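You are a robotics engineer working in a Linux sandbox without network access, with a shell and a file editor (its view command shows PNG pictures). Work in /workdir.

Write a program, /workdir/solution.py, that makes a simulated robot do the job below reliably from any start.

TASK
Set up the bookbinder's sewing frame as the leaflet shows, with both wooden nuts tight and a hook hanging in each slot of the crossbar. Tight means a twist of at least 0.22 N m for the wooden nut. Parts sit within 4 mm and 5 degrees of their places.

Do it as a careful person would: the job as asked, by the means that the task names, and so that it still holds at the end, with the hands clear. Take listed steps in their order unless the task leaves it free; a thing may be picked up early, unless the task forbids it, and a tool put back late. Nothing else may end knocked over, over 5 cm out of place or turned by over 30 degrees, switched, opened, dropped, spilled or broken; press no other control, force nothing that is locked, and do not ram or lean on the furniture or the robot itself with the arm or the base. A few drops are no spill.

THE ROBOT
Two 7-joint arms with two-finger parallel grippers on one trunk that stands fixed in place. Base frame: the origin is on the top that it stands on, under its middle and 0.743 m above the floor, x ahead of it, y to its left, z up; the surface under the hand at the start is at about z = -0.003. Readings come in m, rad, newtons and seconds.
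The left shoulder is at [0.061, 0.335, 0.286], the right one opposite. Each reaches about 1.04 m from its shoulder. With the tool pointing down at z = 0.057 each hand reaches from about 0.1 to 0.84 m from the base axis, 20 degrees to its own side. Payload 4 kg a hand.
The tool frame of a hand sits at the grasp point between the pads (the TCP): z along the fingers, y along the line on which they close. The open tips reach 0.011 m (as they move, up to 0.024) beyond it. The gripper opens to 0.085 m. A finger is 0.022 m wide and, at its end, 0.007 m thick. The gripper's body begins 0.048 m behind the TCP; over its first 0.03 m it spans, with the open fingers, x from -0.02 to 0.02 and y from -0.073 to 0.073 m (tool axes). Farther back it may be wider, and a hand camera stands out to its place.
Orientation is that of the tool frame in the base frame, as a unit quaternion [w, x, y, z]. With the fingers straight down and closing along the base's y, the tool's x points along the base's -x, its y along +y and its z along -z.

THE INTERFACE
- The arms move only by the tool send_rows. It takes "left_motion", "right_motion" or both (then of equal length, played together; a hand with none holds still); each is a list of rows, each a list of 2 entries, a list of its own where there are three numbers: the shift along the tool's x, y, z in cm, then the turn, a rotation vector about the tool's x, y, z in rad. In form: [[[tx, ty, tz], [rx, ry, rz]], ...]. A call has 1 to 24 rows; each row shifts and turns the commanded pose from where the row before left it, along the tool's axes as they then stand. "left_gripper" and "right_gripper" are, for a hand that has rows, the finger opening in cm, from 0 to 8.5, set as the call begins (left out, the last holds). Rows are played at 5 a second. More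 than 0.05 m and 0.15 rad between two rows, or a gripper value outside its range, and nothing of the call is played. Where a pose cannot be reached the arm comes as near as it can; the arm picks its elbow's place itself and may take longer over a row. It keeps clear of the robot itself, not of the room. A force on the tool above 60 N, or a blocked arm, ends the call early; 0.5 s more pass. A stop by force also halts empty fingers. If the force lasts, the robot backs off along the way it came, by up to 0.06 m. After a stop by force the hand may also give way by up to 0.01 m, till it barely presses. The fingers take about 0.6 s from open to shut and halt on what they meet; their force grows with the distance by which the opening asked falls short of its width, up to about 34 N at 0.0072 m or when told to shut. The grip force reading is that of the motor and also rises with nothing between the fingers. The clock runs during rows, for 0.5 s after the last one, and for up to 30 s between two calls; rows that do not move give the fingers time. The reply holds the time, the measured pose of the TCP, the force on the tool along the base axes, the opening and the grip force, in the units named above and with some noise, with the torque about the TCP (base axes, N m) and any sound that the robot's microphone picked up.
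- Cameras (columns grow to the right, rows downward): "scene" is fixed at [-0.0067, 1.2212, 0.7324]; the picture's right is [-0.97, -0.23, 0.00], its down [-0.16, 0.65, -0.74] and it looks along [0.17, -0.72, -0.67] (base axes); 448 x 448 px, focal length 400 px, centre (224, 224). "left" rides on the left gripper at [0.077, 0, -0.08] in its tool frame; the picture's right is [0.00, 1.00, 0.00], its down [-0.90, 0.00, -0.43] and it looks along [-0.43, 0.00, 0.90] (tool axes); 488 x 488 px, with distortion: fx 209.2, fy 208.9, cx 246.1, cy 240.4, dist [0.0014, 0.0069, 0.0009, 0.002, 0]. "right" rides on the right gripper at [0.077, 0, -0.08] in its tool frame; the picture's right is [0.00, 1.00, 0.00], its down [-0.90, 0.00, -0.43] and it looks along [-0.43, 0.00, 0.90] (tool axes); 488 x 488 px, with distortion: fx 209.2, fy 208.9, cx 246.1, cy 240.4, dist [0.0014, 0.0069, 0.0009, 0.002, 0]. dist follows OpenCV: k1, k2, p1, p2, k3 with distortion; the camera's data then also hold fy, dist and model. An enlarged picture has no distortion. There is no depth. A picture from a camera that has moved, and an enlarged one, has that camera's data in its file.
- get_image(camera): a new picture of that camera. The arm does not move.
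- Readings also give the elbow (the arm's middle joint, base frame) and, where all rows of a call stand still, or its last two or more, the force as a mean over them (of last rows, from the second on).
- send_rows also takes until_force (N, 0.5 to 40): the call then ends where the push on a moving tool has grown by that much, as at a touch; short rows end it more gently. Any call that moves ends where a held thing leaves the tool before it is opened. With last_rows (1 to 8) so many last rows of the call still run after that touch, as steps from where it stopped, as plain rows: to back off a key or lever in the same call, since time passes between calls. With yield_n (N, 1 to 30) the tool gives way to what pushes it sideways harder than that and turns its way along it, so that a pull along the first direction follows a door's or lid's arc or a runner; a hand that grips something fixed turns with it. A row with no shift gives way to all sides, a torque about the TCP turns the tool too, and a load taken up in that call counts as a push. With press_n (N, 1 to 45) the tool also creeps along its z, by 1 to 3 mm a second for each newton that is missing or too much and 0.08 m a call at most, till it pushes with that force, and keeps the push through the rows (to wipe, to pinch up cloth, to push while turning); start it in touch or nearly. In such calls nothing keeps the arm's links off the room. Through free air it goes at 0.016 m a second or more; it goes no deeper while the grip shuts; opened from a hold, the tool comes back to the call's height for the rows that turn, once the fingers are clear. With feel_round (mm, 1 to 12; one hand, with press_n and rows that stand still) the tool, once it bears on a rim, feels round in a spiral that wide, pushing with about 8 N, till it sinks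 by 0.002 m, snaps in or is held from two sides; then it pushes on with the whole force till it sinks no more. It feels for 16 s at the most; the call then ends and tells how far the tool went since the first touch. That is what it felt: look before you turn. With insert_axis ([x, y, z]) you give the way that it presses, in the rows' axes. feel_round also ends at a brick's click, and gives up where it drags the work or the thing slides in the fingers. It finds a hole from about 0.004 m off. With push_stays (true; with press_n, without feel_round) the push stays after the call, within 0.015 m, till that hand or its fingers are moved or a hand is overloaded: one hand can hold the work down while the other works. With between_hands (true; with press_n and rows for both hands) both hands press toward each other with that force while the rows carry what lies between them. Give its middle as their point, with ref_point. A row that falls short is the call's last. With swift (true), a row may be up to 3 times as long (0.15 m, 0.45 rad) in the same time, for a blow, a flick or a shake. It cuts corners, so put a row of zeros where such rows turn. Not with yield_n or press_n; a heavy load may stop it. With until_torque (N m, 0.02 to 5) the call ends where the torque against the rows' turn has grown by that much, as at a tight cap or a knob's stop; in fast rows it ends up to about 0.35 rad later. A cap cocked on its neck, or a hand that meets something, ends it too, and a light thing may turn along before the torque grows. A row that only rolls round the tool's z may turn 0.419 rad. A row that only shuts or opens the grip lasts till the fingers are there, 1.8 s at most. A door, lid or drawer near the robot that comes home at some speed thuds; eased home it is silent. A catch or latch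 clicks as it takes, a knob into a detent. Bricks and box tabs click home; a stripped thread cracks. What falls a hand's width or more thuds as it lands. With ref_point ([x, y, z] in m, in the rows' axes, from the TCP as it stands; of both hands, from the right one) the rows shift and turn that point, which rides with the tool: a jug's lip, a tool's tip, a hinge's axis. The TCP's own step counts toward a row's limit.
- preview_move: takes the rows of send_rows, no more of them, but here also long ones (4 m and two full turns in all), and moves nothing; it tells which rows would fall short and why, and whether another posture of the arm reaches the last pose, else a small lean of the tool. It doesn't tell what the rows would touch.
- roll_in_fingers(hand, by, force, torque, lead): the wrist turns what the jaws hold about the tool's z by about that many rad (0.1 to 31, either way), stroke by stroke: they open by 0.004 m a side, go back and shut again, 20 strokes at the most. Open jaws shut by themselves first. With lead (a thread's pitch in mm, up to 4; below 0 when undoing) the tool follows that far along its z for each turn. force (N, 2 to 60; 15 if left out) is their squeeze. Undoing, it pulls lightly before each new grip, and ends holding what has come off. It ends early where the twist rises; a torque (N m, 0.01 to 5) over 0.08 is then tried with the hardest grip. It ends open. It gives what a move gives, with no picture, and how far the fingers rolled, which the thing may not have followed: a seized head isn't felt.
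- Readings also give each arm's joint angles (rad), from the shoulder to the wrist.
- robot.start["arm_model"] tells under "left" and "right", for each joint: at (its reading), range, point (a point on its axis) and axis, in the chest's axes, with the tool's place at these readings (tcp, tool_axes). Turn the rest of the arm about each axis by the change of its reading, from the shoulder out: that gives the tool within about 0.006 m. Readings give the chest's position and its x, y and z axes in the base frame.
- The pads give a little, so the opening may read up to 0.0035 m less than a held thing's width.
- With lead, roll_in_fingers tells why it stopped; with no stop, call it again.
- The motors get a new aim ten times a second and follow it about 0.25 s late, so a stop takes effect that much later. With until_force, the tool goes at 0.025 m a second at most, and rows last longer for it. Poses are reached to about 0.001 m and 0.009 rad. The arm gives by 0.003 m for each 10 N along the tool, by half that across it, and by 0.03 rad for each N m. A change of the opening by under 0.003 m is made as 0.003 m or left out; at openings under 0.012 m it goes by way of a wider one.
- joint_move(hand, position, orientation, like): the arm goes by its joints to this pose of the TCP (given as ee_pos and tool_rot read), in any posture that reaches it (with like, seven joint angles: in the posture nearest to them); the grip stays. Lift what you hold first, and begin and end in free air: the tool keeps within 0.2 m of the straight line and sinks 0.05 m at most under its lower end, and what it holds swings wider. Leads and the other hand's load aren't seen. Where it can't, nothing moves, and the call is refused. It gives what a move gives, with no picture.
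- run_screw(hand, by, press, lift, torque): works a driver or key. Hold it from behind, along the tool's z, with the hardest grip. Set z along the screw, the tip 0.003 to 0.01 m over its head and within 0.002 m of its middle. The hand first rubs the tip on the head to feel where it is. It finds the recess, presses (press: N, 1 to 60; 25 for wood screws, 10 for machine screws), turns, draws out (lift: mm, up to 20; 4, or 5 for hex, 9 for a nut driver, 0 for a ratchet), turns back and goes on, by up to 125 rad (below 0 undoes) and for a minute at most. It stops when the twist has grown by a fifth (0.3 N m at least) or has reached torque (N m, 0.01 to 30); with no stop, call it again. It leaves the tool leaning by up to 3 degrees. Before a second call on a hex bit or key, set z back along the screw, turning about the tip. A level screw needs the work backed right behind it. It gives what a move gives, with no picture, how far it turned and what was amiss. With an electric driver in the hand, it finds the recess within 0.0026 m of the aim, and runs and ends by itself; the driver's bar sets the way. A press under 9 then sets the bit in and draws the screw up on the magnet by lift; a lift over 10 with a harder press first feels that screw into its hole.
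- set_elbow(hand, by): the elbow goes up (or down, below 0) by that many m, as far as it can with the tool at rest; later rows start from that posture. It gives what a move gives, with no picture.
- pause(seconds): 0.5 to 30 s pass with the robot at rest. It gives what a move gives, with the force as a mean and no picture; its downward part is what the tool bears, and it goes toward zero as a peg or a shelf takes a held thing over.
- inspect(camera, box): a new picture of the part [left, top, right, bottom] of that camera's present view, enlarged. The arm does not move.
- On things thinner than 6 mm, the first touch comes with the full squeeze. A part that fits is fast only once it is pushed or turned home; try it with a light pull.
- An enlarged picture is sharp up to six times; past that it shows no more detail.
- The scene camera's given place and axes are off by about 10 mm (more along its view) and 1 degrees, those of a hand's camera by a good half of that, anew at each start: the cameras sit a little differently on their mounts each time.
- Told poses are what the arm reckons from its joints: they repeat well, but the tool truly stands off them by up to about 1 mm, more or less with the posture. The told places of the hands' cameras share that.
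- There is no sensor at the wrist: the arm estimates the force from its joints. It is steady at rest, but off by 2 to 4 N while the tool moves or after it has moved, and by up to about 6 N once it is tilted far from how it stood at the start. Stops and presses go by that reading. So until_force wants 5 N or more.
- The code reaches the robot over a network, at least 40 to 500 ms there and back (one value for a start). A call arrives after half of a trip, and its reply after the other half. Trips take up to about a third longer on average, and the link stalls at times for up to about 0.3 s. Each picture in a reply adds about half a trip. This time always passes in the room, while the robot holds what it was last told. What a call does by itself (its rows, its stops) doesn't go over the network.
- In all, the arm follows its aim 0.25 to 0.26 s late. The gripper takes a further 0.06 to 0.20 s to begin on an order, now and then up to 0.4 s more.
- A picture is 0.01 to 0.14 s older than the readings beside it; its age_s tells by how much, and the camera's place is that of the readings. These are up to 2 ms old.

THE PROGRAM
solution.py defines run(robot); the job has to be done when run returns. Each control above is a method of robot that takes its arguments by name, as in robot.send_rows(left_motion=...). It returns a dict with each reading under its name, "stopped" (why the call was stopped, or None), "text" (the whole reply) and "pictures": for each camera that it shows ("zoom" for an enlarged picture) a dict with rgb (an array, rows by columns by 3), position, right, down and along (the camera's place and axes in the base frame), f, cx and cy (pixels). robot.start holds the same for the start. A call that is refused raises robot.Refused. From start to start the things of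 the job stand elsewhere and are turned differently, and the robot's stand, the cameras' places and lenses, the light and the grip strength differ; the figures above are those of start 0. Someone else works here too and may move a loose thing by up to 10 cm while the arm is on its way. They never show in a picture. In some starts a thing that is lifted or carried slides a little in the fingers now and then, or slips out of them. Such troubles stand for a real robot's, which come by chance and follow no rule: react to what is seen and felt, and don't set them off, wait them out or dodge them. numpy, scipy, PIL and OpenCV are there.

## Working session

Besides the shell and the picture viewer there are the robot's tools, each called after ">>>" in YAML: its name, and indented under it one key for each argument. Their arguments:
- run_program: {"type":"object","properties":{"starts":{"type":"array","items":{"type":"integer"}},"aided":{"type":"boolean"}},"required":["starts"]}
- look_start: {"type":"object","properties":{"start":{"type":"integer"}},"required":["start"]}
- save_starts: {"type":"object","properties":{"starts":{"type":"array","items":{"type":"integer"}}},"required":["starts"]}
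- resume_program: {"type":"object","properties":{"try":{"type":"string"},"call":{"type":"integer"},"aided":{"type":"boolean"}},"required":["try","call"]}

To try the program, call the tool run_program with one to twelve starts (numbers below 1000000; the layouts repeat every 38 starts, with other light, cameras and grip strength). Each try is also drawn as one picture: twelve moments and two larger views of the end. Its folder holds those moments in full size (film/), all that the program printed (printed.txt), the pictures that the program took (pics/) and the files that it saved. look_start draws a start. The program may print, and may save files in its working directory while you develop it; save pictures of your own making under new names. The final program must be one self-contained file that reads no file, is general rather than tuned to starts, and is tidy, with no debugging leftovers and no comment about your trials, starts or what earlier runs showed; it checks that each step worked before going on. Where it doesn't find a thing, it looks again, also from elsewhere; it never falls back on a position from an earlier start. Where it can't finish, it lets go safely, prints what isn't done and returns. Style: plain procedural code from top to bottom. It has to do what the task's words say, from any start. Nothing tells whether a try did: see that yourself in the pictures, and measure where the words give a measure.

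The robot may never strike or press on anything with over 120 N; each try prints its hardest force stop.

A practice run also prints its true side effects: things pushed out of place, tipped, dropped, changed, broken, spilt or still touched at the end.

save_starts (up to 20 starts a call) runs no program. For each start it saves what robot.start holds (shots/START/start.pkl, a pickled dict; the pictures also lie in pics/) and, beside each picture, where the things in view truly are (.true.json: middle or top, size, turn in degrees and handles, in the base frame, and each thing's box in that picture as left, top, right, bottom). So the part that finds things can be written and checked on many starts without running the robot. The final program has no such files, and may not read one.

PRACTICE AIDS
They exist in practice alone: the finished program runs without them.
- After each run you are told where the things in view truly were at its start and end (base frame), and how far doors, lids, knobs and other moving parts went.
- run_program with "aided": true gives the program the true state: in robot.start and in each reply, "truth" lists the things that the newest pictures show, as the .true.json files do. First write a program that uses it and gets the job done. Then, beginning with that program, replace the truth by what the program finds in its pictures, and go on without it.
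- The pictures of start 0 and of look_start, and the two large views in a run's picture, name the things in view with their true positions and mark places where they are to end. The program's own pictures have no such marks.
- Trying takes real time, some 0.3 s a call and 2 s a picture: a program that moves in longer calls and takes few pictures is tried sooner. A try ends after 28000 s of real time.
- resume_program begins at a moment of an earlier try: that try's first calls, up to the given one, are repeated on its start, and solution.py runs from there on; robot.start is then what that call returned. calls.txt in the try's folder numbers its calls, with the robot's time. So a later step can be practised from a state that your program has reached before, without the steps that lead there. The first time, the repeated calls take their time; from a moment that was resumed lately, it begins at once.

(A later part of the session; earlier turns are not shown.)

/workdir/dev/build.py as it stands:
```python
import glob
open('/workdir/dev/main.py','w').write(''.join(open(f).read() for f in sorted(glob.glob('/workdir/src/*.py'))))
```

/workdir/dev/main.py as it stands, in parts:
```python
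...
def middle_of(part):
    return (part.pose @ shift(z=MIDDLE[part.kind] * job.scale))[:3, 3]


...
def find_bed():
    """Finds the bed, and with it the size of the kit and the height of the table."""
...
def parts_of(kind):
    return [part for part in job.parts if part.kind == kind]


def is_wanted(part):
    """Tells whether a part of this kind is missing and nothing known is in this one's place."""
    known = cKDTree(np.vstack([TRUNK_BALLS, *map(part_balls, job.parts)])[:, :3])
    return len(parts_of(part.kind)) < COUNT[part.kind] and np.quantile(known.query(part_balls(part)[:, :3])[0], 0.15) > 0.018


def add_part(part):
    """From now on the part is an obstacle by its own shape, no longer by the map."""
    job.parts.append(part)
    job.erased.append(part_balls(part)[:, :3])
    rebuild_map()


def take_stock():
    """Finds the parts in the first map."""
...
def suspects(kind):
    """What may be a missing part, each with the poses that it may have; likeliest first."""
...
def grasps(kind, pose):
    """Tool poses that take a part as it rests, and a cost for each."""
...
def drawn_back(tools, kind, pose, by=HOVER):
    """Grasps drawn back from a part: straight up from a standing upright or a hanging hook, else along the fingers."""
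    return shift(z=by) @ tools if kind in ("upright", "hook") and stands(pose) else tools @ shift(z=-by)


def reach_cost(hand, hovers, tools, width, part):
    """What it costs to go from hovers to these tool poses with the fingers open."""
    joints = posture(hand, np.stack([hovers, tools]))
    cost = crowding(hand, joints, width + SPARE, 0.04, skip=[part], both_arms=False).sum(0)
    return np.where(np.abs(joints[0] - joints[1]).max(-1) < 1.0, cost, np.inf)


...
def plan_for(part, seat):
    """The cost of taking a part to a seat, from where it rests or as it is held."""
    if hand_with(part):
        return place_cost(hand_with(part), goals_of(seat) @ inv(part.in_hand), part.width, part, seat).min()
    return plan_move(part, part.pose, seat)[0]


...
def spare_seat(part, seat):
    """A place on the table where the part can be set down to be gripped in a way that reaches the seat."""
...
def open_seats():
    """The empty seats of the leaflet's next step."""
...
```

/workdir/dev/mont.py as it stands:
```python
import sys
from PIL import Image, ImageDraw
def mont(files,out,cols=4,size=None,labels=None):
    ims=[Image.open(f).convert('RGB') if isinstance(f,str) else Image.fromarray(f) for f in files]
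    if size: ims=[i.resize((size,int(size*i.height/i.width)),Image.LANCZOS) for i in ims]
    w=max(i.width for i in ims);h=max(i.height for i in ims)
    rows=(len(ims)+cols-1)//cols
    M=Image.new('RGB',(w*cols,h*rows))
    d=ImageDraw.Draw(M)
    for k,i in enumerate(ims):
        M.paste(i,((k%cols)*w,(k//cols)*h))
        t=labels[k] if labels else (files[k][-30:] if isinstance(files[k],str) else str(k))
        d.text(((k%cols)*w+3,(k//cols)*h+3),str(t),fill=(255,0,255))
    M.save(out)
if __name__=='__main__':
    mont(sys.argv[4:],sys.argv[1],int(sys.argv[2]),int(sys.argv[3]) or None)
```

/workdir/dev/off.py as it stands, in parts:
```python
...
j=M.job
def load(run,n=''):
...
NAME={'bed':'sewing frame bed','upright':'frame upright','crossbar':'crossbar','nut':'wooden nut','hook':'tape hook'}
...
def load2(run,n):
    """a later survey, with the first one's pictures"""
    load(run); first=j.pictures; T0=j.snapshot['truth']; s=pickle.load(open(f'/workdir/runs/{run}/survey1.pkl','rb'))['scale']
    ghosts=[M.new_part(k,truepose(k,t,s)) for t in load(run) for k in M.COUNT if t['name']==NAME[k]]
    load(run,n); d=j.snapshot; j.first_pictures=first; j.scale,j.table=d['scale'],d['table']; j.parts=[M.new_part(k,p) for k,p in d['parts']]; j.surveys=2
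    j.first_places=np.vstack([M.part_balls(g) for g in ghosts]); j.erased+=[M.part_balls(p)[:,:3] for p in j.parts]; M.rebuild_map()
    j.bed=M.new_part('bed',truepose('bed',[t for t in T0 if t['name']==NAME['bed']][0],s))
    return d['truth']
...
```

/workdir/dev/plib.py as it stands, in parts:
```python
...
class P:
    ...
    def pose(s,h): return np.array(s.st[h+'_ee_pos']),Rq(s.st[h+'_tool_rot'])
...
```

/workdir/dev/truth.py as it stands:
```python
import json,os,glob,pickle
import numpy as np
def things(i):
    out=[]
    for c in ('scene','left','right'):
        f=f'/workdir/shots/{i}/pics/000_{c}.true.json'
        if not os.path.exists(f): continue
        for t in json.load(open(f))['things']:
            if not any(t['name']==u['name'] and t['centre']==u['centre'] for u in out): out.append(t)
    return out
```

```bash
cd /workdir/dev && cat > p1.py <<'EOF'
from off import *
run='024_start19'
T=load(run); t=time.time(); M.find_bed(); M.take_stock(); print([p.kind for p in j.parts],time.time()-t)
for seat in M.open_seats():
    for p in M.parts_of('upright'): t=time.time(); print(M.plan_for(p,seat),time.time()-t)
bed=j.bed
T=load2(run,1); j.bed=bed
for t in T:
    if t['name']==NAME['upright']: print(t['centre'],t['yaw'],t['tilt'])
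t=time.time(); S=[e for e in M.suspects('upright') if M.is_wanted(e[0])]; print(time.time()-t)
for p,poses in S[:4]: print(M.middle_of(p),p.pose[:3,2],len(poses))
p=S[0][0]; M.add_part(p)
for seat in M.open_seats():
    print(M.plan_for(p,seat)); t=time.time()
    try: s=M.spare_seat(p,seat); print(s.pose,M.plan_for(p,s),time.time()-t)
    except M.Trouble as e: print(e)
picks,c=M.grasps('upright',p.pose)
for h in M.SIDE: print(M.reach_cost(h,M.drawn_back(picks,'upright',p.pose),picks,.024,p).reshape(2,-1).round(1))
EOF
python p1.py
```

```text
['crossbar', 'upright', 'upright', 'nut', 'nut', 'hook', 'hook', 'hook'] 57.812259912490845
0.10480786009699221 0.0473787784576416
0.16648739383286476 0.07059478759765625
0.10480786009699221 0.05054163932800293
0.16648739383286476 0.08095097541809082
[0.329, 0.93, 0.09] 26.0 0
[0.15, 0.547, 0.09] 104.0 0
[0.205, 0.863, 0.006] 29.0 90
6.986987352371216
[0.2048 0.8626 0.0047] [-0.4778  0.8785  0.    ] 10
[0.2084 0.8561 0.0051] [ 0.4731 -0.881   0.    ] 10
[0.2209 0.8326 0.0058] [-0.4725  0.8813  0.    ] 10
[0.4155 0.7316 0.0059] [-0.087  -0.9962  0.    ] 10
inf
[[ 0.     -0.9799  0.1996  0.44  ]
 [ 0.      0.1996  0.9799 -0.0183]
 [-1.      0.      0.      0.0065]
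 [ 0.      0.      0.      1.    ]] 3.536873752032763 7.879154205322266
inf
[[ 0.      0.115   0.9934  0.0403]
 [-0.      0.9934 -0.115   0.9015]
 [-1.      0.      0.      0.0065]
 [ 0.      0.      0.      1.    ]] 3.5368737520327636 7.433838367462158
[[inf 1.6 1.3 1.3 1.4 1.6 1.8 1.6 1.4 1.5 inf inf inf]
 [inf inf inf 1.5 1.4 1.6 1.8 1.6 1.4 1.3 1.3 1.3 1.7]]
[[inf inf inf inf inf inf inf inf inf inf inf inf inf]
 [inf inf inf inf inf inf inf inf inf inf inf inf inf]]
```

>>> run_program:
  starts: [13,18,19,21,29,4,31,32,33,34,35,37]
  aided: true

```text
start 13: the program ran to its end; ended at 366 s after 161 calls; force stops 0; side effects: none; picture: runs/026_start13/film.png
truly, at the start (base frame, m): sewing frame bed middle [0.312, -0.146, 0.012], turned -179.0 degrees; frame upright middle [0.086, 0.213, 0.011], turned 90.0 degrees; frame upright middle [0.389, 0.294, 0.099], turned -166.0 degrees; crossbar middle [0.329, 0.069, 0.005], turned 28.0 degrees; tape hook middle [0.269, -0.349, 0.05], turned -72.0 degrees; tape hook middle [0.286, -0.4, 0.05], turned -72.0 degrees; tape hook middle [0.302, -0.451, 0.05], turned -72.0 degrees; wooden nut middle [0.102, 0.133, 0.007], turned 10.0 degrees; wooden nut middle [0.337, 0.43, 0.007], turned -165.0 degrees; leaflet middle [0.616, 0.014, 0.135], turned -91.0 degrees; hook stand middle [0.286, -0.4, 0.032], turned -72.0 degrees; upright stand middle [0.247, 0.262, 0.011], turned -90.0 degrees; book middle [0.605, 0.352, 0.034], turned -90.0 degrees; book middle [0.605, 0.352, 0.008], turned -94.0 degrees; letter o type middle [0.322, -0.549, 0.012], turned -91.0 degrees
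truly, at the end (base frame, m): sewing frame bed middle [0.312, -0.146, 0.012], turned -179.0 degrees; frame upright middle [0.086, 0.213, 0.011], turned 90.0 degrees; frame upright middle [0.446, -0.192, 0.107], turned -179.0 degrees; crossbar middle [0.329, 0.069, 0.005], turned 28.0 degrees; tape hook middle [0.269, -0.349, 0.05], turned -72.0 degrees; tape hook middle [0.286, -0.4, 0.05], turned -72.0 degrees; tape hook middle [0.302, -0.451, 0.05], turned -72.0 degrees; wooden nut middle [0.102, 0.133, 0.007], turned 10.0 degrees; wooden nut middle [0.337, 0.43, 0.007], turned -165.0 degrees; book middle [0.605, 0.352, 0.034], turned -90.0 degrees; book middle [0.605, 0.352, 0.008], turned -94.0 degrees; manuscript tray middle [0.28, 0.828, 0.009], turned -91.0 degrees; upright stand middle [0.247, 0.262, 0.011], turned -90.0 degrees
Trouble: the upright is not where it was
    ~~~~^^^^^^^^^^^^^^^^^^^^^^^^^^^^^^^^^^^^^^^^^^^^^^^^^^^^^^^^^^^^^^
  File "/workdir/dev/main.py", line 350, in look
    half = np.clip(wide.focal[0] * ball[3] / max(apply(inv(wide.pose), ball[None, :3])[0, 2], 0.02), wide.size / 12, wide.size / 3)
                                                                       ~~~~^^^^^^^^^^
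TypeError: list indices must be integers or slices, not tuple

start 18: the program ran to its end; ended at 481 s after 250 calls; force stops 0; side effects: none; picture: runs/026_start18/film.png
truly, at the start (base frame, m): sewing frame bed middle [0.361, 0.371, 0.015], turned -77.0 degrees; frame upright middle [0.432, 0.715, 0.098], turned -166.0 degrees; frame upright middle [0.131, 0.703, 0.098], turned 75.0 degrees; crossbar middle [0.436, 0.599, 0.008], turned 7.0 degrees; tape hook middle [0.195, 0.094, 0.052], turned -87.0 degrees; tape hook middle [0.198, 0.042, 0.052], turned -87.0 degrees; tape hook middle [0.201, -0.009, 0.052], turned -87.0 degrees; wooden nut middle [0.148, 0.429, 0.01], turned -64.0 degrees; wooden nut middle [0.089, 0.617, 0.01], turned 7.0 degrees; letter o type middle [0.348, -0.093, 0.018], turned -90.0 degrees; letter a type middle [0.292, -0.093, 0.018], turned -90.0 degrees; hook stand middle [0.198, 0.042, 0.034], turned -87.0 degrees; letter p type middle [0.348, -0.142, 0.018], turned -90.0 degrees; letter e type middle [0.292, -0.142, 0.018], turned -90.0 degrees; letter r type middle [0.348, -0.191, 0.018], turned -90.0 degrees; letter g type middle [0.293, -0.191, 0.018], turned -90.0 degrees
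truly, at the end (base frame, m): sewing frame bed middle [0.361, 0.371, 0.015], turned -77.0 degrees; frame upright middle [0.436, 0.258, 0.105], turned -166.0 degrees; frame upright middle [0.378, 0.504, 0.105], turned 103.0 degrees; crossbar middle [0.407, 0.38, 0.18], turned -77.0 degrees; tape hook middle [0.195, 0.094, 0.052], turned -87.0 degrees; tape hook middle [0.198, 0.042, 0.052], turned -87.0 degrees; tape hook middle [0.201, -0.009, 0.052], turned -87.0 degrees; wooden nut middle [0.141, 0.632, 0.01], turned -117.0 degrees; upright stand middle [0.311, 0.724, 0.014], turned 90.0 degrees; steel chase middle [0.317, -0.441, 0.007], turned -90.0 degrees; letter y type middle [0.349, -0.289, 0.018], turned -90.0 degrees; letter l type middle [0.293, -0.289, 0.018], turned -90.0 degrees; leaflet middle [0.63, -0.44, 0.131], turned -90.0 degrees
Trouble: the nut slipped out of the fingers
    ~~~~^^^^^^^^^^^^^^^^^^^^^^^^^^^^^^^^^^^^^^^^^^^^^^^^^^^^^^^^^^^^^^
  File "/workdir/dev/main.py", line 350, in look
    half = np.clip(wide.focal[0] * ball[3] / max(apply(inv(wide.pose), ball[None, :3])[0, 2], 0.02), wide.size / 12, wide.size / 3)
                                                                       ~~~~^^^^^^^^^^
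TypeError: list indices must be integers or slices, not tuple

start 19: the program ran to its end; ended at 465 s after 196 calls; force stops 0; side effects: none; picture: runs/026_start19/film.png
truly, at the start (base frame, m): sewing frame bed middle [0.358, 0.408, 0.006], turned 96.0 degrees; frame upright middle [0.329, 0.93, 0.09], turned 26.0 degrees; frame upright middle [0.15, 0.547, 0.09], turned 104.0 degrees; crossbar middle [0.46, 0.643, -0.001], turned -7.0 degrees; tape hook middle [0.163, 0.236, 0.043], turned -99.0 degrees; tape hook middle [0.154, 0.184, 0.043], turned -99.0 degrees; tape hook middle [0.146, 0.133, 0.043], turned -99.0 degrees; wooden nut middle [0.261, 0.693, 0.002], turned 168.0 degrees; wooden nut middle [0.202, 0.764, 0.002], turned 111.0 degrees; letter o type middle [0.359, -0.051, 0.008], turned -95.0 degrees; letter a type middle [0.305, -0.047, 0.008], turned -95.0 degrees; letter p type middle [0.355, -0.099, 0.008], turned -95.0 degrees; letter e type middle [0.301, -0.095, 0.008], turned -95.0 degrees; letter r type middle [0.351, -0.147, 0.008], turned -95.0 degrees; letter g type middle [0.298, -0.142, 0.008], turned -95.0 degrees; type case middle [0.324, -0.144, -0.004], turned -95.0 degrees
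truly, at the end (base frame, m): sewing frame bed middle [0.359, 0.407, 0.006], turned 97.0 degrees; frame upright middle [0.326, 0.275, 0.098], turned 7.0 degrees; frame upright middle [0.148, 0.549, 0.09], turned 104.0 degrees; crossbar middle [0.46, 0.643, -0.001], turned -7.0 degrees; tape hook middle [0.163, 0.236, 0.043], turned -99.0 degrees; tape hook middle [0.154, 0.184, 0.043], turned -99.0 degrees; tape hook middle [0.146, 0.133, 0.043], turned -99.0 degrees; wooden nut middle [0.261, 0.693, 0.002], turned 168.0 degrees; wooden nut middle [0.202, 0.764, 0.002], turned 111.0 degrees; steel chase middle [0.299, -0.393, -0.001], turned -95.0 degrees; leaflet middle [0.612, -0.419, 0.127], turned -95.0 degrees; upright stand middle [0.394, 0.768, 0.005], turned -95.0 degrees; letter y type middle [0.344, -0.242, 0.008], turned -95.0 degrees; letter l type middle [0.29, -0.237, 0.008], turned -95.0 degrees
Trouble: the upright slipped out of the fingers
    ~~~~^^^^^^^^^^^^^^^^^^^^^^^^^^^^^^^^^^^^^^^^^^^^^^^^^^^^^^^^^^^^^^
  File "/workdir/dev/main.py", line 350, in look
    half = np.clip(wide.focal[0] * ball[3] / max(apply(inv(wide.pose), ball[None, :3])[0, 2], 0.02), wide.size / 12, wide.size / 3)
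                                                                       ~~~~^^^^^^^^^^
TypeError: list indices must be integers or slices, not tuple

start 21: the program ran to its end; ended at 449 s after 193 calls; force stops 0; side effects: none; picture: runs/026_start21/film.png
truly, at the start (base frame, m): sewing frame bed middle [0.24, 0.075, 0.011], turned -27.0 degrees; frame upright middle [0.423, 0.16, 0.1], turned 53.0 degrees; frame upright middle [0.466, 0.456, 0.1], turned 46.0 degrees; crossbar middle [0.43, 0.258, 0.004], turned -38.0 degrees; tape hook middle [0.093, -0.101, 0.051], turned -129.0 degrees; tape hook middle [0.059, -0.144, 0.051], turned -129.0 degrees; tape hook middle [0.024, -0.186, 0.051], turned -129.0 degrees; wooden nut middle [0.592, 0.254, 0.007], turned 85.0 degrees; wooden nut middle [0.389, 0.546, 0.007], turned -114.0 degrees; upright stand middle [0.506, 0.36, 0.029], turned -133.0 degrees; leaflet middle [0.551, -0.066, 0.124], turned -137.0 degrees
truly, at the end (base frame, m): sewing frame bed middle [0.24, 0.075, 0.011], turned -27.0 degrees; frame upright middle [0.144, 0.181, 0.108], turned 63.0 degrees; frame upright middle [0.382, 0.058, 0.108], turned 63.0 degrees; crossbar middle [0.42, 0.26, 0.004], turned -38.0 degrees; tape hook middle [0.093, -0.101, 0.051], turned -129.0 degrees; tape hook middle [0.059, -0.144, 0.051], turned -129.0 degrees; tape hook middle [0.024, -0.186, 0.051], turned -129.0 degrees; wooden nut middle [0.592, 0.254, 0.007], turned 85.0 degrees; wooden nut middle [0.389, 0.546, 0.007], turned -114.0 degrees; upright stand middle [0.506, 0.36, 0.029], turned -133.0 degrees; leaflet middle [0.551, -0.066, 0.124], turned -137.0 degrees; book middle [0.781, 0.207, 0.03], turned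 -132.0 degrees; book middle [0.781, 0.207, 0.006], turned -136.0 degrees
Trouble: the crossbar slipped out of the fingers
    ~~~~^^^^^^^^^^^^^^^^^^^^^^^^^^^^^^^^^^^^^^^^^^^^^^^^^^^^^^^^^^^^^^
  File "/workdir/dev/main.py", line 350, in look
    half = np.clip(wide.focal[0] * ball[3] / max(apply(inv(wide.pose), ball[None, :3])[0, 2], 0.02), wide.size / 12, wide.size / 3)
                                                                       ~~~~^^^^^^^^^^
TypeError: list indices must be integers or slices, not tuple

start 29: the program ran to its end; ended at 469 s after 264 calls; force stops 0; side effects: none; picture: runs/026_start29/film.png
truly, at the start (base frame, m): sewing frame bed middle [0.276, 0.362, 0.009], turned -87.0 degrees; frame upright middle [0.436, 0.665, 0.1], turned 76.0 degrees; frame upright middle [0.027, 0.607, 0.1], turned 107.0 degrees; crossbar middle [0.278, 0.584, 0.002], turned 2.0 degrees; tape hook middle [0.188, 0.111, 0.05], turned -106.0 degrees; tape hook middle [0.172, 0.057, 0.05], turned -106.0 degrees; tape hook middle [0.157, 0.003, 0.05], turned -106.0 degrees; wooden nut middle [0.124, 0.411, 0.005], turned 70.0 degrees; wooden nut middle [0.124, 0.695, 0.005], turned 55.0 degrees; letter o type middle [0.334, -0.122, 0.009], turned -89.0 degrees; letter a type middle [0.284, -0.123, 0.009], turned -89.0 degrees; upright stand middle [0.294, 0.704, 0.008], turned -89.0 degrees; letter p type middle [0.335, -0.167, 0.009], turned -89.0 degrees; hook stand middle [0.172, 0.057, 0.031], turned -106.0 degrees; letter e type middle [0.285, -0.167, 0.009], turned -89.0 degrees; book middle [0.598, 0.784, 0.028], turned -88.0 degrees
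truly, at the end (base frame, m): sewing frame bed middle [0.276, 0.362, 0.009], turned -87.0 degrees; frame upright middle [0.335, 0.228, 0.108], turned 93.0 degrees; frame upright middle [0.319, 0.503, 0.108], turned 93.0 degrees; crossbar middle [0.326, 0.366, 0.19], turned -86.0 degrees; tape hook middle [0.188, 0.111, 0.05], turned -106.0 degrees; wooden nut middle [0.196, 0.661, 0.012], turned 71.0 degrees; upright stand middle [0.294, 0.704, 0.008], turned -89.0 degrees; steel chase middle [0.308, -0.461, 0.0], turned -89.0 degrees; letter y type middle [0.336, -0.3, 0.009], turned -89.0 degrees; letter l type middle [0.286, -0.3, 0.009], turned -89.0 degrees
Trouble: the nut slipped out of the fingers
    ~~~~^^^^^^^^^^^^^^^^^^^^^^^^^^^^^^^^^^^^^^^^^^^^^^^^^^^^^^^^^^^^^^
  File "/workdir/dev/main.py", line 350, in look
    half = np.clip(wide.focal[0] * ball[3] / max(apply(inv(wide.pose), ball[None, :3])[0, 2], 0.02), wide.size / 12, wide.size / 3)
                                                                       ~~~~^^^^^^^^^^
TypeError: list indices must be integers or slices, not tuple

start 4: the program ran to its end; ended at 4291 s after 1879 calls; force stops 0; side effects: none; picture: runs/026_start4/film.png
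truly, at the start (base frame, m): sewing frame bed middle [0.451, 0.342, 0.015], turned 133.0 degrees; frame upright middle [0.463, 0.722, 0.11], turned 68.0 degrees; frame upright middle [0.571, 0.758, 0.11], turned -169.0 degrees; crossbar middle [0.782, 0.538, 0.007], turned 51.0 degrees; tape hook middle [0.255, 0.205, 0.057], turned -122.0 degrees; tape hook middle [0.224, 0.155, 0.057], turned -122.0 degrees; tape hook middle [0.193, 0.104, 0.057], turned -122.0 degrees; wooden nut middle [0.412, 0.606, 0.01], turned -13.0 degrees; wooden nut middle [0.601, 0.622, 0.01], turned 80.0 degrees; hook stand middle [0.224, 0.155, 0.037], turned -122.0 degrees; leaflet middle [0.649, 0.044, 0.136], turned -135.0 degrees; letter o type middle [0.18, -0.05, 0.013], turned -131.0 degrees; letter a type middle [0.142, -0.017, 0.013], turned -131.0 degrees; letter p type middle [0.151, -0.084, 0.013], turned -131.0 degrees; letter e type middle [0.113, -0.051, 0.013], turned -131.0 degrees; letter r type middle [0.121, -0.118, 0.013], turned -131.0 degrees
truly, at the end (base frame, m): sewing frame bed middle [0.451, 0.342, 0.015], turned 133.0 degrees; frame upright middle [0.511, 0.199, 0.119], turned 42.0 degrees; frame upright middle [0.313, 0.411, 0.119], turned -138.0 degrees; crossbar middle [0.412, 0.305, 0.205], turned 133.0 degrees; tape hook middle [0.413, 0.306, 0.194], turned 134.0 degrees; tape hook middle [0.459, 0.256, 0.194], turned 134.0 degrees; tape hook middle [0.368, 0.353, 0.194], turned 132.0 degrees; wooden nut middle [0.313, 0.411, 0.229], turned 55.0 degrees; wooden nut middle [0.511, 0.199, 0.229], turned 137.0 degrees; leaflet middle [0.171, -0.493, 0.136], turned -131.0 degrees
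Trouble: the nut does not come tight
Trouble: the nut does not come tight
Trouble: the nut does not come tight
Trouble: the nut does not come tight
Trouble: the nut does not come tight

start 31: the program ran to its end; ended at 1408 s after 837 calls; force stops 0; side effects: none; picture: runs/026_start31/film.png
truly, at the start (base frame, m): sewing frame bed middle [0.367, 0.326, 0.006], turned 7.0 degrees; frame upright middle [0.093, 0.649, 0.089], turned -29.0 degrees; frame upright middle [0.269, 0.646, 0.089], turned -168.0 degrees; crossbar middle [0.144, 0.525, 0.0], turned 174.0 degrees; tape hook middle [0.164, 0.127, 0.043], turned -83.0 degrees; tape hook middle [0.17, 0.077, 0.043], turned -83.0 degrees; tape hook middle [0.177, 0.027, 0.043], turned -83.0 degrees; wooden nut middle [0.187, 0.628, 0.002], turned -139.0 degrees; wooden nut middle [0.226, 0.811, 0.002], turned 13.0 degrees; letter o type middle [0.346, -0.1, 0.009], turned -92.0 degrees; letter a type middle [0.293, -0.098, 0.009], turned -92.0 degrees; letter p type middle [0.344, -0.147, 0.009], turned -92.0 degrees; hook stand middle [0.17, 0.077, 0.026], turned -83.0 degrees; letter e type middle [0.291, -0.144, 0.009], turned -92.0 degrees; letter r type middle [0.342, -0.193, 0.009], turned -92.0 degrees; letter g type middle [0.289, -0.191, 0.009], turned -92.0 degrees
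truly, at the end (base frame, m): sewing frame bed middle [0.367, 0.326, 0.006], turned 7.0 degrees; frame upright middle [0.238, 0.357, 0.096], turned 6.0 degrees; frame upright middle [0.486, 0.387, 0.096], turned -173.0 degrees; crossbar middle [0.362, 0.372, 0.17], turned -173.0 degrees; tape hook middle [0.419, 0.378, 0.161], turned 7.0 degrees; tape hook middle [0.305, 0.365, 0.161], turned 6.0 degrees; tape hook middle [0.36, 0.373, 0.161], turned 6.0 degrees; wooden nut middle [0.238, 0.357, 0.191], turned -42.0 degrees; wooden nut middle [0.486, 0.387, 0.191], turned 68.0 degrees; steel chase middle [0.3, -0.442, -0.001], turned -92.0 degrees; leaflet middle [0.614, -0.455, 0.133], turned -92.0 degrees; letter y type middle [0.338, -0.286, 0.009], turned -92.0 degrees; letter l type middle [0.285, -0.284, 0.009], turned -92.0 degrees; letter t type middle [0.34, -0.24, 0.009], turned -92.0 degrees
Trouble: the nut does not come tight

start 32: the program ran to its end; ended at 2311 s after 1151 calls; force stops 0; side effects: none; picture: runs/026_start32/film.png
truly, at the start (base frame, m): sewing frame bed middle [0.3, 0.367, 0.012], turned 1.0 degrees; frame upright middle [0.511, 0.801, 0.099], turned 134.0 degrees; frame upright middle [0.337, 0.886, 0.099], turned 82.0 degrees; crossbar middle [0.238, 0.562, 0.005], turned 175.0 degrees; tape hook middle [0.282, 0.166, 0.051], turned -108.0 degrees; tape hook middle [0.266, 0.115, 0.051], turned -108.0 degrees; tape hook middle [0.249, 0.063, 0.051], turned -108.0 degrees; wooden nut middle [0.254, 0.627, 0.007], turned 21.0 degrees; wooden nut middle [0.141, 0.893, 0.007], turned 133.0 degrees; hook stand middle [0.266, 0.115, 0.032], turned -108.0 degrees; letter o type middle [0.346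, -0.047, 0.012], turned -94.0 degrees; letter a type middle [0.296, -0.043, 0.012], turned -94.0 degrees; letter p type middle [0.343, -0.092, 0.012], turned -94.0 degrees; letter e type middle [0.292, -0.088, 0.012], turned -94.0 degrees; letter r type middle [0.34, -0.137, 0.012], turned -94.0 degrees; letter g type middle [0.289, -0.133, 0.012], turned -94.0 degrees
truly, at the end (base frame, m): sewing frame bed middle [0.3, 0.367, 0.012], turned 1.0 degrees; frame upright middle [0.432, 0.417, 0.107], turned 91.0 degrees; frame upright middle [0.166, 0.415, 0.107], turned 90.0 degrees; crossbar middle [0.299, 0.415, 0.186], turned -180.0 degrees; tape hook middle [0.238, 0.414, 0.176], turned -1.0 degrees; tape hook middle [0.299, 0.416, 0.176], turned 0.0 degrees; tape hook middle [0.36, 0.416, 0.176], turned 0.0 degrees; wooden nut middle [0.432, 0.417, 0.208], turned 113.0 degrees; wooden nut middle [0.166, 0.415, 0.208], turned -14.0 degrees; steel chase middle [0.292, -0.384, 0.003], turned -94.0 degrees; leaflet middle [0.605, -0.406, 0.125], turned -94.0 degrees
Trouble: the nut does not come tight
Trouble: the nut does not come tight

start 33: the program ran to its end; ended at 409 s after 203 calls; force stops 0; side effects: none; picture: runs/026_start33/film.png
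truly, at the start (base frame, m): sewing frame bed middle [0.316, 0.407, 0.007], turned 5.0 degrees; frame upright middle [0.364, 0.902, 0.094], turned -179.0 degrees; frame upright middle [0.433, 0.74, 0.094], turned -31.0 degrees; crossbar middle [0.349, 0.668, 0.0], turned -3.0 degrees; tape hook middle [0.17, 0.195, 0.045], turned -76.0 degrees; tape hook middle [0.183, 0.142, 0.045], turned -76.0 degrees; tape hook middle [0.196, 0.09, 0.045], turned -76.0 degrees; wooden nut middle [0.305, 0.953, 0.002], turned -155.0 degrees; wooden nut middle [0.156, 0.584, 0.002], turned -62.0 degrees; letter o type middle [0.355, -0.034, 0.008], turned -90.0 degrees; letter a type middle [0.301, -0.034, 0.008], turned -90.0 degrees; letter p type middle [0.355, -0.081, 0.008], turned -90.0 degrees; letter e type middle [0.301, -0.081, 0.008], turned -90.0 degrees; letter r type middle [0.354, -0.129, 0.008], turned -90.0 degrees; letter g type middle [0.301, -0.129, 0.008], turned -90.0 degrees; type case middle [0.327, -0.129, -0.004], turned -90.0 degrees
truly, at the end (base frame, m): sewing frame bed middle [0.316, 0.407, 0.007], turned 5.0 degrees; frame upright middle [0.18, 0.444, 0.101], turned -175.0 degrees; frame upright middle [0.443, 0.466, 0.101], turned 5.0 degrees; crossbar middle [0.338, 0.596, 0.0], turned -9.0 degrees; tape hook middle [0.17, 0.195, 0.045], turned -76.0 degrees; tape hook middle [0.183, 0.142, 0.045], turned -76.0 degrees; tape hook middle [0.196, 0.09, 0.045], turned -76.0 degrees; wooden nut middle [0.305, 0.953, 0.002], turned -155.0 degrees; wooden nut middle [0.156, 0.584, 0.002], turned -62.0 degrees; upright stand middle [0.327, 0.786, 0.024], turned -90.0 degrees; book middle [0.632, 0.861, 0.027], turned -89.0 degrees; book middle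 [0.633, 0.861, 0.002], turned -93.0 degrees; leaflet middle [0.647, 0.415, 0.133], turned -94.0 degrees; steel chase middle [0.321, -0.379, -0.001], turned -90.0 degrees; packing bar middle [0.405, -0.604, 0.001], turned -87.0 degrees
Trouble: the crossbar slipped out of the fingers
    ~~~~^^^^^^^^^^^^^^^^^^^^^^^^^^^^^^^^^^^^^^^^^^^^^^^^^^^^^^^^^^^^^^
  File "/workdir/dev/main.py", line 350, in look
    half = np.clip(wide.focal[0] * ball[3] / max(apply(inv(wide.pose), ball[None, :3])[0, 2], 0.02), wide.size / 12, wide.size / 3)
                                                                       ~~~~^^^^^^^^^^
TypeError: list indices must be integers or slices, not tuple

start 34: the program ran to its end; ended at 342 s after 163 calls; force stops 0; side effects: none; picture: runs/026_start34/film.png
truly, at the start (base frame, m): sewing frame bed middle [0.512, 0.336, 0.013], turned -134.0 degrees; frame upright middle [0.854, 0.468, 0.099], turned 128.0 degrees; frame upright middle [0.69, 0.667, 0.099], turned 150.0 degrees; crossbar middle [0.674, 0.474, 0.006], turned -40.0 degrees; tape hook middle [0.332, 0.106, 0.051], turned -145.0 degrees; tape hook middle [0.288, 0.076, 0.051], turned -145.0 degrees; tape hook middle [0.245, 0.045, 0.051], turned -145.0 degrees; wooden nut middle [0.405, 0.566, 0.009], turned 115.0 degrees; wooden nut middle [0.539, 0.633, 0.009], turned 66.0 degrees; hook stand middle [0.288, 0.076, 0.033], turned -145.0 degrees; letter o type middle [0.206, -0.047, 0.014], turned -133.0 degrees; leaflet middle [0.641, 0.079, 0.137], turned -133.0 degrees; letter a type middle [0.169, -0.013, 0.014], turned -133.0 degrees; letter p type middle [0.176, -0.08, 0.014], turned -133.0 degrees; letter e type middle [0.139, -0.045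, 0.014], turned -133.0 degrees; letter r type middle [0.145, -0.113, 0.014], turned -133.0 degrees
truly, at the end (base frame, m): sewing frame bed middle [0.512, 0.336, 0.013], turned -134.0 degrees; frame upright middle [0.945, 0.538, 0.013], turned 130.0 degrees; frame upright middle [0.638, 0.397, 0.107], turned 136.0 degrees; crossbar middle [0.674, 0.474, 0.006], turned -40.0 degrees; tape hook middle [0.332, 0.106, 0.051], turned -145.0 degrees; tape hook middle [0.288, 0.076, 0.051], turned -145.0 degrees; tape hook middle [0.245, 0.045, 0.051], turned -145.0 degrees; wooden nut middle [0.405, 0.566, 0.009], turned 115.0 degrees; wooden nut middle [0.539, 0.633, 0.009], turned 66.0 degrees; upright stand middle [0.747, 0.577, 0.012], turned 47.0 degrees; book middle [1.022, 0.425, 0.032], turned -132.0 degrees; book middle [1.022, 0.425, 0.008], turned -136.0 degrees; leaflet middle [0.182, -0.489, 0.137], turned -133.0 degrees
Trouble: the upright slipped out of the fingers
Trouble: a upright is not to be seen
    ~~~~^^^^^^^^^^^^^^^^^^^^^^^^^^^^^^^^^^^^^^^^^^^^^^^^^^^^^^^^^^^^^^
  File "/workdir/dev/main.py", line 350, in look
    half = np.clip(wide.focal[0] * ball[3] / max(apply(inv(wide.pose), ball[None, :3])[0, 2], 0.02), wide.size / 12, wide.size / 3)
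                                                                       ~~~~^^^^^^^^^^
TypeError: list indices must be integers or slices, not tuple

start 35: the program did not end by itself; ended at 301 s after 174 calls; force stops 0; side effects: none; picture: runs/026_start35/film.png
truly, at the start (base frame, m): sewing frame bed middle [0.293, -0.149, 0.008], turned 65.0 degrees; frame upright middle [0.353, 0.377, 0.091], turned -123.0 degrees; frame upright middle [0.095, 0.23, 0.091], turned 86.0 degrees; crossbar middle [0.268, 0.089, 0.002], turned -5.0 degrees; tape hook middle [0.374, -0.414, 0.045], turned -84.0 degrees; tape hook middle [0.38, -0.464, 0.045], turned -84.0 degrees; tape hook middle [0.385, -0.515, 0.045], turned -84.0 degrees; wooden nut middle [0.192, 0.374, 0.004], turned 4.0 degrees; wooden nut middle [0.454, 0.117, 0.004], turned -14.0 degrees; letter o type middle [0.39, -0.604, 0.01], turned -85.0 degrees; hook stand middle [0.38, -0.464, 0.028], turned -84.0 degrees; letter p type middle [0.393, -0.648, 0.01], turned -85.0 degrees; letter a type middle [0.34, -0.608, 0.01], turned -85.0 degrees; letter r type middle [0.397, -0.692, 0.01], turned -85.0 degrees; letter e type middle [0.344, -0.652, 0.01], turned -85.0 degrees; leaflet middle [0.641, -0.074, 0.136], turned -83.0 degrees
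truly, at the end (base frame, m): sewing frame bed middle [0.293, -0.149, 0.008], turned 65.0 degrees; frame upright middle [0.199, -0.243, 0.098], turned -115.0 degrees; frame upright middle [0.303, -0.016, 0.098], turned 65.0 degrees; crossbar middle [0.268, 0.089, 0.002], turned -5.0 degrees; tape hook middle [0.374, -0.414, 0.045], turned -84.0 degrees; tape hook middle [0.38, -0.464, 0.045], turned -84.0 degrees; tape hook middle [0.385, -0.515, 0.045], turned -84.0 degrees; wooden nut middle [0.192, 0.374, 0.004], turned 4.0 degrees; wooden nut middle [0.454, 0.117, 0.004], turned -14.0 degrees; upright stand middle [0.291, 0.218, 0.008], turned -85.0 degrees; leaflet middle [0.641, -0.074, 0.136], turned -83.0 degrees

start 37: the program ran to its end; ended at 1086 s after 626 calls; force stops 0; side effects: none; picture: runs/026_start37/film.png
truly, at the start (base frame, m): sewing frame bed middle [0.287, -0.115, 0.01], turned -11.0 degrees; frame upright middle [0.453, 0.277, 0.105], turned -18.0 degrees; frame upright middle [0.187, 0.273, 0.105], turned -107.0 degrees; crossbar middle [0.383, 0.159, 0.002], turned 0.0 degrees; tape hook middle [0.219, -0.319, 0.052], turned -79.0 degrees; tape hook middle [0.23, -0.377, 0.052], turned -79.0 degrees; tape hook middle [0.241, -0.434, 0.052], turned -79.0 degrees; wooden nut middle [0.294, 0.065, 0.005], turned 161.0 degrees; wooden nut middle [0.243, 0.356, 0.005], turned 45.0 degrees; hook stand middle [0.23, -0.377, 0.032], turned -79.0 degrees; leaflet middle [0.644, -0.109, 0.126], turned -81.0 degrees; letter o type middle [0.373, -0.537, 0.01], turned -89.0 degrees; letter a type middle [0.318, -0.538, 0.01], turned -89.0 degrees; upright stand middle [0.328, 0.28, 0.009], turned -89.0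 degrees
truly, at the end (base frame, m): sewing frame bed middle [0.287, -0.115, 0.01], turned -11.0 degrees; frame upright middle [0.156, -0.035, 0.113], turned -101.0 degrees; frame upright middle [0.438, -0.089, 0.113], turned -12.0 degrees; crossbar middle [0.296, -0.062, 0.198], turned -11.0 degrees; tape hook middle [0.362, -0.074, 0.188], turned -12.0 degrees; tape hook middle [0.231, -0.05, 0.188], turned -11.0 degrees; tape hook middle [0.297, -0.062, 0.188], turned -12.0 degrees; wooden nut middle [0.156, -0.035, 0.222], turned -106.0 degrees; wooden nut middle [0.438, -0.089, 0.222], turned 139.0 degrees
```

```bash
cd /workdir; cat solution.py; tail -5 runs/026_start35/log.txt | cut -c1-200; tail -3 runs/026_start35/calls.txt | cut -c1-200; cat runs/026_start35/printed.txt | tail; for s in 4 31 32 37; do echo == $s; grep -E "twist_at|plan_turning|tighten" runs/026_start$s/log.txt | awk '{if($3=="twist_at") printf "%s ", $4; else printf "\n%s: ", $0}' | cut -c1-420; echo; done
```

```text
import sys; sys.path.insert(0,'/workdir/dev')
import main as M, wrap
def run(robot): wrap.go(robot,M,max_trouble=6)
 290.1 < lower short 0.1
 291.3    send_ r {'right_gripper': 2.893678847730754} p [0.3021, -0.0203, 0.1926] F [-2.4, 2.6, -0.5] M [-0.22, -0.22, -0.43] w 0.0288  
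 294.2    send_ r {'right_gripper': 8.5} p [0.302, -0.0207, 0.2628] F [0.1, 1.4, -2.3] M [-0.03, 0.09, -0.24] w 0.0853  
 300.5 rest upright sup 0.81 moved [-0.2  0.2 -0.8] at [303. -15.  97.] err [ 0.3  0.5 -1.2] yaw 0.3 tilt 0.0/0
 300.5 > pick_up crossbar crossbar
172 300.5 s get_image
173 300.6 s inspect
174 300.7 s inspect
== 4

 461.8 > tighten nut: 
 461.8 < plan_turning left tilt -0 n 40: 0.00 0.02 0.02 0.01 0.02 0.03 0.01 0.01 0.01 0.03 0.02 0.01 0.02 0.01 0.03 0.01 0.28 0.21 0.18 0.13 0.13 0.02 0.00 0.04 0.22 0.25 0.18 0.12 0.10 0.00 -0.02 0.07 0.28 0.23 0.21 0.11 0.10 -0.02 0.00 0.08 
1010.2 !! tighten the nut does not come tight state 0: 
1017.0 > tighten nut: 
1017.0 < plan_turning left tilt -0 n 40: 0.28 0.26 0.18 0.16 0.13 0.09 0.01 0.03 0.03 0.26 0.21 0.19 0.11 -0.02 0.00 0.06 0.28 0.23 0.19 0.17 0.13 0.03 -0.04 0.06 0.32 0.32 0.20 0.18 0.10 0.05 -0.02 0.01 0.12 0.26 0.18 0.17 0.09 0.04 0.00 -0.01 0.03 0.21 0.24 0.18 0.18 0.07 0.01 -0.02 0.07 0.27 0.20 0.14 0.11 0.05 -0.01 0.00 
1580.8 !! tighten the nut does not come tight state 1: 
1587.6 > tighten nut: 
1587.6 < plan_turning left tilt -0 n 40: 0.11 0.25 0.20 0.16 0.12 0.07 0.01 -0.04 0.32 0.06 0.19 0.18 0.10 0.06 0.01 -0.03 0.07 0.25 0.22 0.18 0.13 0.09 -0.01 -0.01 0.27 0.07 -0.01 0.18 0.12 0.03 0.01 -0.04 0.33 0.07 0.21 0.16 0.12 0.06 0.02 -0.01 0.07 0.26 0.17 0.18 0.11 0.10 0.00 -0.02 
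2122.7 !! tighten the nut does not come tight state 2: 
2129.4 > tighten nut: 
2129.4 < plan_turning left tilt -0 n 40: 0.34 
2251.2 > tighten nut: 
2251.2 < plan_turning left tilt -0 n 40: 0.03 0.02 0.03 0.02 0.02 0.00 0.01 0.01 0.02 0.02 0.03 0.01 0.00 0.02 0.01 0.01 0.01 0.01 0.03 0.02 0.03 0.02 0.01 0.03 0.02 0.00 0.02 0.02 0.01 0.03 0.01 0.03 0.25 0.09 0.22 0.19 0.13 0.10 0.06 -0.01 0.14 0.05 0.31 0.21 0.21 0.14 0.08 0.00 
2844.4 !! tighten the nut does not come tight state 3: 
2851.0 > tighten nut: 
2851.0 < plan_turning left tilt -0 n 40: 0.10 0.09 0.26 0.20 0.17 0.23 0.10 -0.03 0.10 0.08 0.28 0.29 0.13 0.16 0.11 -0.03 0.08 0.12 0.09 0.26 0.15 0.17 0.10 0.00 0.05 0.09 0.10 0.20 0.18 0.12 0.05 0.01 0.10 0.31 0.05 0.23 0.20 0.14 0.13 -0.03 0.10 0.08 0.04 0.24 0.18 0.17 0.06 -0.01 0.09 0.16 0.06 0.26 0.19 0.15 0.10 -0.02 0.05 0.12 0.05 0.21 0.19 0.16 0.12 -0.04 0.11 0.05 0.28 0.26 0.19 0.13 0.08 -0.02 0.11 0.09 0.
3584.1 !! tighten the nut does not come tight state 4: 
3590.5 > tighten nut: 
3590.5 < plan_turning left tilt -0 n 40: 0.07 0.10 0.08 0.23 0.25 0.08 0.07 0.02 0.05 0.15 0.07 0.23 0.20 0.10 0.08 0.00 0.11 0.07 0.31 0.18 0.19 0.14 0.12 -0.01 0.09 0.07 0.29 0.22 0.16 0.15 0.06 0.06 0.11 0.34 

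== 31

 397.8 > tighten nut: 
 397.8 < plan_turning left tilt -0 n 40: 0.18 0.39 
 636.8 > tighten nut: 
 636.8 < plan_turning left tilt -0 n 40: 0.11 0.04 0.03 0.07 0.15 0.03 0.11 0.05 0.29 0.23 0.13 0.17 0.08 0.07 0.05 0.22 0.27 0.27 0.22 0.17 0.19 0.16 0.05 0.04 
 942.4 !! tighten the nut does not come tight state 0: 
 946.0 > tighten nut: 
 946.0 < plan_turning left tilt -0 n 40: 0.29 0.25 0.23 0.20 0.15 0.15 0.05 0.04 0.23 0.26 0.23 0.22 0.10 0.07 0.01 0.05 0.30 0.23 0.28 0.17 0.08 0.15 0.04 0.19 0.19 0.21 0.19 0.20 0.13 0.05 0.05 0.36 

== 32

 482.1 > tighten nut: 
 482.1 < plan_turning left tilt -0 n 40: 0.25 0.24 0.20 0.21 0.22 0.14 0.15 0.04 0.06 0.12 0.17 0.09 0.18 0.10 0.06 0.14 0.21 0.24 0.25 0.16 0.11 0.19 0.07 0.04 
 857.2 !! tighten the nut does not come tight state 0: 
 863.6 > tighten nut: 
 863.6 < plan_turning left tilt -0 n 40: 0.22 0.22 0.30 0.16 0.08 0.15 0.12 0.06 0.14 0.24 0.20 0.20 0.13 0.19 0.08 0.05 0.08 0.14 0.19 0.14 0.06 0.04 -0.06 0.09 0.20 0.20 0.31 0.23 0.17 0.11 0.13 0.10 0.20 0.13 0.16 0.15 0.14 0.20 0.16 0.09 0.22 0.05 0.29 0.14 0.14 0.16 0.08 0.00 
1301.2 !! tighten the nut does not come tight state 1: 
1307.6 > tighten nut: 
1307.6 < plan_turning left tilt -0 n 40: 0.07 0.18 0.29 0.09 0.06 0.12 0.08 0.05 0.13 0.26 0.13 0.10 0.10 0.09 0.05 0.12 0.25 0.27 0.23 0.09 0.22 0.07 0.10 0.05 0.25 0.21 0.16 0.16 0.21 0.14 0.06 0.06 0.35 
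1648.8 > tighten nut: 
1648.8 < plan_turning left tilt -0 n 32: 0.02 0.02 0.03 0.02 0.04 0.03 -0.03 0.02 0.02 0.02 0.02 0.06 0.02 0.03 0.01 0.03 0.08 0.10 0.17 0.17 0.17 0.17 0.13 0.05 0.30 0.39 

== 37

 406.4 > tighten nut: 
 406.4 < plan_turning left tilt -0 n 40: 0.24 0.46 
 645.8 > tighten nut: 
 645.8 < plan_turning right tilt -0 n 40: 0.13 0.19 0.37 
```

```bash
cd /workdir && f() { awk -v a=$2 -v b=$3 '$1>=a && $1<=b' runs/$1/log.txt | sed -E "s/ p \[[^,]*,[^,]*,([^]]*)\]/ z\1/; s/stopped in row ([0-9]+).*/stop \1/; s/([0-9]\.[0-9]{4})[0-9]+/\1/g; s/  +/ /g; s/send_ . //; s/'(left|right)_gripper'/g/; s/'//g" | cut -c1-130; }; f 026_start4 470 560 | head -36; echo; f 026_start4 1025 1075 | head -34; grep -n "def tighten" -A32 src_bak1/f_do.py | head -3; ls runs/023_start0 runs/01*start0 -d
```

```text
 474.1 rest nut sup 0.69 moved [ 0.6 0.3 -0.4] at [313. 411. 241.] err [ 0.7 -0.2 0.8] yaw 0.5 tilt 0.0/0
 477.4 {g: 5.9108} z 0.3111 F [-1.9, 0.5, -2.5] M [-0.21, -0.02, -0.11] w 0.0588 
 481.4 {until_force: 7} z 0.2404 F [-0.5, -0.9, -0.1] M [0.14, 0.0, -0.07] w 0.0588 
 482.9 {g: 3.9108} z 0.2406 F [-0.6, -0.6, 0.1] M [0.15, 0.0, -0.07] w 0.0416 
 490.2 {until_torque: 0.3} z 0.2398 F [-1.6, -0.5, -0.5] M [0.01, -0.29, 0.13] w 0.0413 
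 494.4 {until_torque: 0.3} z 0.2401 F [1.1, -1.7, -2.0] M [0.27, -0.01, -0.02] w 0.0413 
 495.8 {g: 5.9108} z 0.2408 F [0.6, -1.6, -2.9] M [0.3, -0.07, -0.13] w 0.0588 
 502.2 {swift: True} z 0.2402 F [-1.1, -2.0, -1.9] M [0.34, -0.23, -0.11] w 0.0592 
 503.8 {g: 3.9108} z 0.2402 F [-1.1, -1.9, -1.7] M [0.35, -0.23, -0.12] w 0.0423 
 511.2 {until_torque: 0.3} z 0.2403 F [0.6, -0.9, 0.3] M [0.21, 0.24, -0.25] w 0.0423 
 514.2 {until_torque: 0.3} z 0.2404 F [1.1, -0.9, -1.6] M [0.03, 0.21, -0.04] w 0.0423 stop 8
 516.5 {g: 5.9108} z 0.2403 F [1.1, -0.8, -1.5] M [0.03, 0.19, -0.01] w 0.0596 
 521.8 {swift: True} z 0.24 F [-2.0, -0.5, -1.2] M [0.11, -0.5, -0.19] w 0.0596 
 523.2 {g: 3.9108} z 0.2399 F [-1.9, -0.7, -1.1] M [0.09, -0.51, -0.19] w 0.042 
 526.0 {g: 5.9108} z 0.2399 F [-1.2, -0.1, -1.1] M [0.01, -0.31, -0.14] w 0.0592 
 526.0 < twist_at 0.00
 532.0 {g: 3.9108} z 0.2399 F [-1.1, -0.3, -1.0] M [0.02, -0.31, -0.14] w 0.0416 
 535.0 {g: 5.9108} z 0.2399 F [-1.4, -0.7, -1.7] M [0.07, -0.23, -0.11] w 0.0592 
 535.0 < twist_at 0.02
 541.0 {g: 3.9108} z 0.2399 F [-1.4, -0.9, -1.7] M [0.07, -0.26, -0.11] w 0.0413 
 544.3 {g: 5.9108} z 0.2398 F [-1.0, -2.0, -3.8] M [0.29, -0.16, -0.1] w 0.0592 
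 544.3 < twist_at 0.02
 545.6 {g: 3.9108} z 0.2398 F [-1.0, -2.1, -3.8] M [0.29, -0.16, -0.1] w 0.0413 
 548.5 {g: 5.9108} z 0.2398 F [-0.6, -0.7, -1.8] M [0.12, -0.05, -0.14] w 0.0588 
 548.5 < twist_at 0.01
 554.5 {g: 3.9108} z 0.2409 F [-0.8, -1.4, -2.6] M [0.23, -0.07, -0.23] w 0.0413 
 557.5 {g: 5.9108} z 0.2407 F [-0.4, -0.4, -2.2] M [0.09, -0.08, -0.22] w 0.0592 
 557.5 < twist_at 0.02
 559.0 {g: 3.9108} z 0.2407 F [-0.5, -0.5, -2.2] M [0.08, -0.09, -0.22] w 0.0413 

1026.6 rest nut sup 0.71 moved [ 0.3 -0.1 0. ] at [313. 410. 229.] err [-0.2 -0.6 0.1] yaw 0.5 tilt 0.0/0
1029.8 {g: 5.9108} z 0.3108 F [-0.1, 0.1, -2.5] M [0.13, 0.02, -0.03] w 0.0592 
1033.8 {until_force: 7} z 0.2403 F [1.6, 0.2, -2.3] M [0.1, 0.26, 0.3] w 0.0592 
1035.2 {g: 3.9108} z 0.2406 F [1.2, 0.8, -2.2] M [0.08, 0.19, 0.3] w 0.0423 
1041.8 {until_torque: 0.3} z 0.2406 F [-1.4, 2.6, -3.0] M [-0.13, 0.01, 0.09] w 0.0423 
1045.4 {until_torque: 0.3} z 0.2405 F [-0.6, 0.7, -2.4] M [-0.11, -0.17, -0.04] w 0.0416 stop 8
1046.9 {g: 5.9108} z 0.2405 F [-0.7, 1.1, -2.5] M [-0.09, -0.15, 0.01] w 0.0588 
1052.1 {swift: True} z 0.2407 F [-2.0, -1.0, -1.3] M [0.23, -0.23, -0.06] w 0.0588 
1054.3 {g: 3.9108} z 0.2407 F [-2.2, -1.7, -0.8] M [0.28, -0.25, -0.06] w 0.0423 
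1057.4 {g: 5.9108} z 0.2407 F [-2.1, 0.3, -1.5] M [-0.05, -0.19, -0.17] w 0.0588 
1057.4 < twist_at 0.28
1059.6 {g: 3.9108} z 0.2408 F [-2.1, 0.2, -1.0] M [-0.08, -0.19, -0.16] w 0.0428 
1062.4 {g: 5.9108} z 0.2407 F [-0.6, 0.0, -0.9] M [0.03, 0.0, -0.06] w 0.0588 
1062.4 < twist_at 0.26
1064.4 {g: 3.9108} z 0.2408 F [-1.1, -0.3, -0.7] M [0.09, -0.03, -0.04] w 0.0428 
1067.4 {g: 5.9108} z 0.2408 F [-0.4, 0.8, -1.2] M [-0.06, 0.01, -0.08] w 0.0588 
1067.4 < twist_at 0.18
1069.6 {g: 3.9108} z 0.2409 F [-0.8, 0.7, -1.2] M [-0.03, 0.01, -0.02] w 0.0428 
1072.6 {g: 5.9108} z 0.2409 F [-1.1, 0.1, -1.2] M [-0.03, -0.14, -0.03] w 0.0588 
1072.6 < twist_at 0.16
1075.0 {g: 3.9108} z 0.2409 F [-1.2, 0.0, -0.9] M [-0.03, -0.15, -0.01] w 0.0428 
236:def tighten(nut):
237-    """Turns a nut down stroke by stroke; where its twist has stopped a stroke, that twist is measured."""
238-    hand, stroke = plan_turning(nut)
runs/018_start0
runs/023_start0
```

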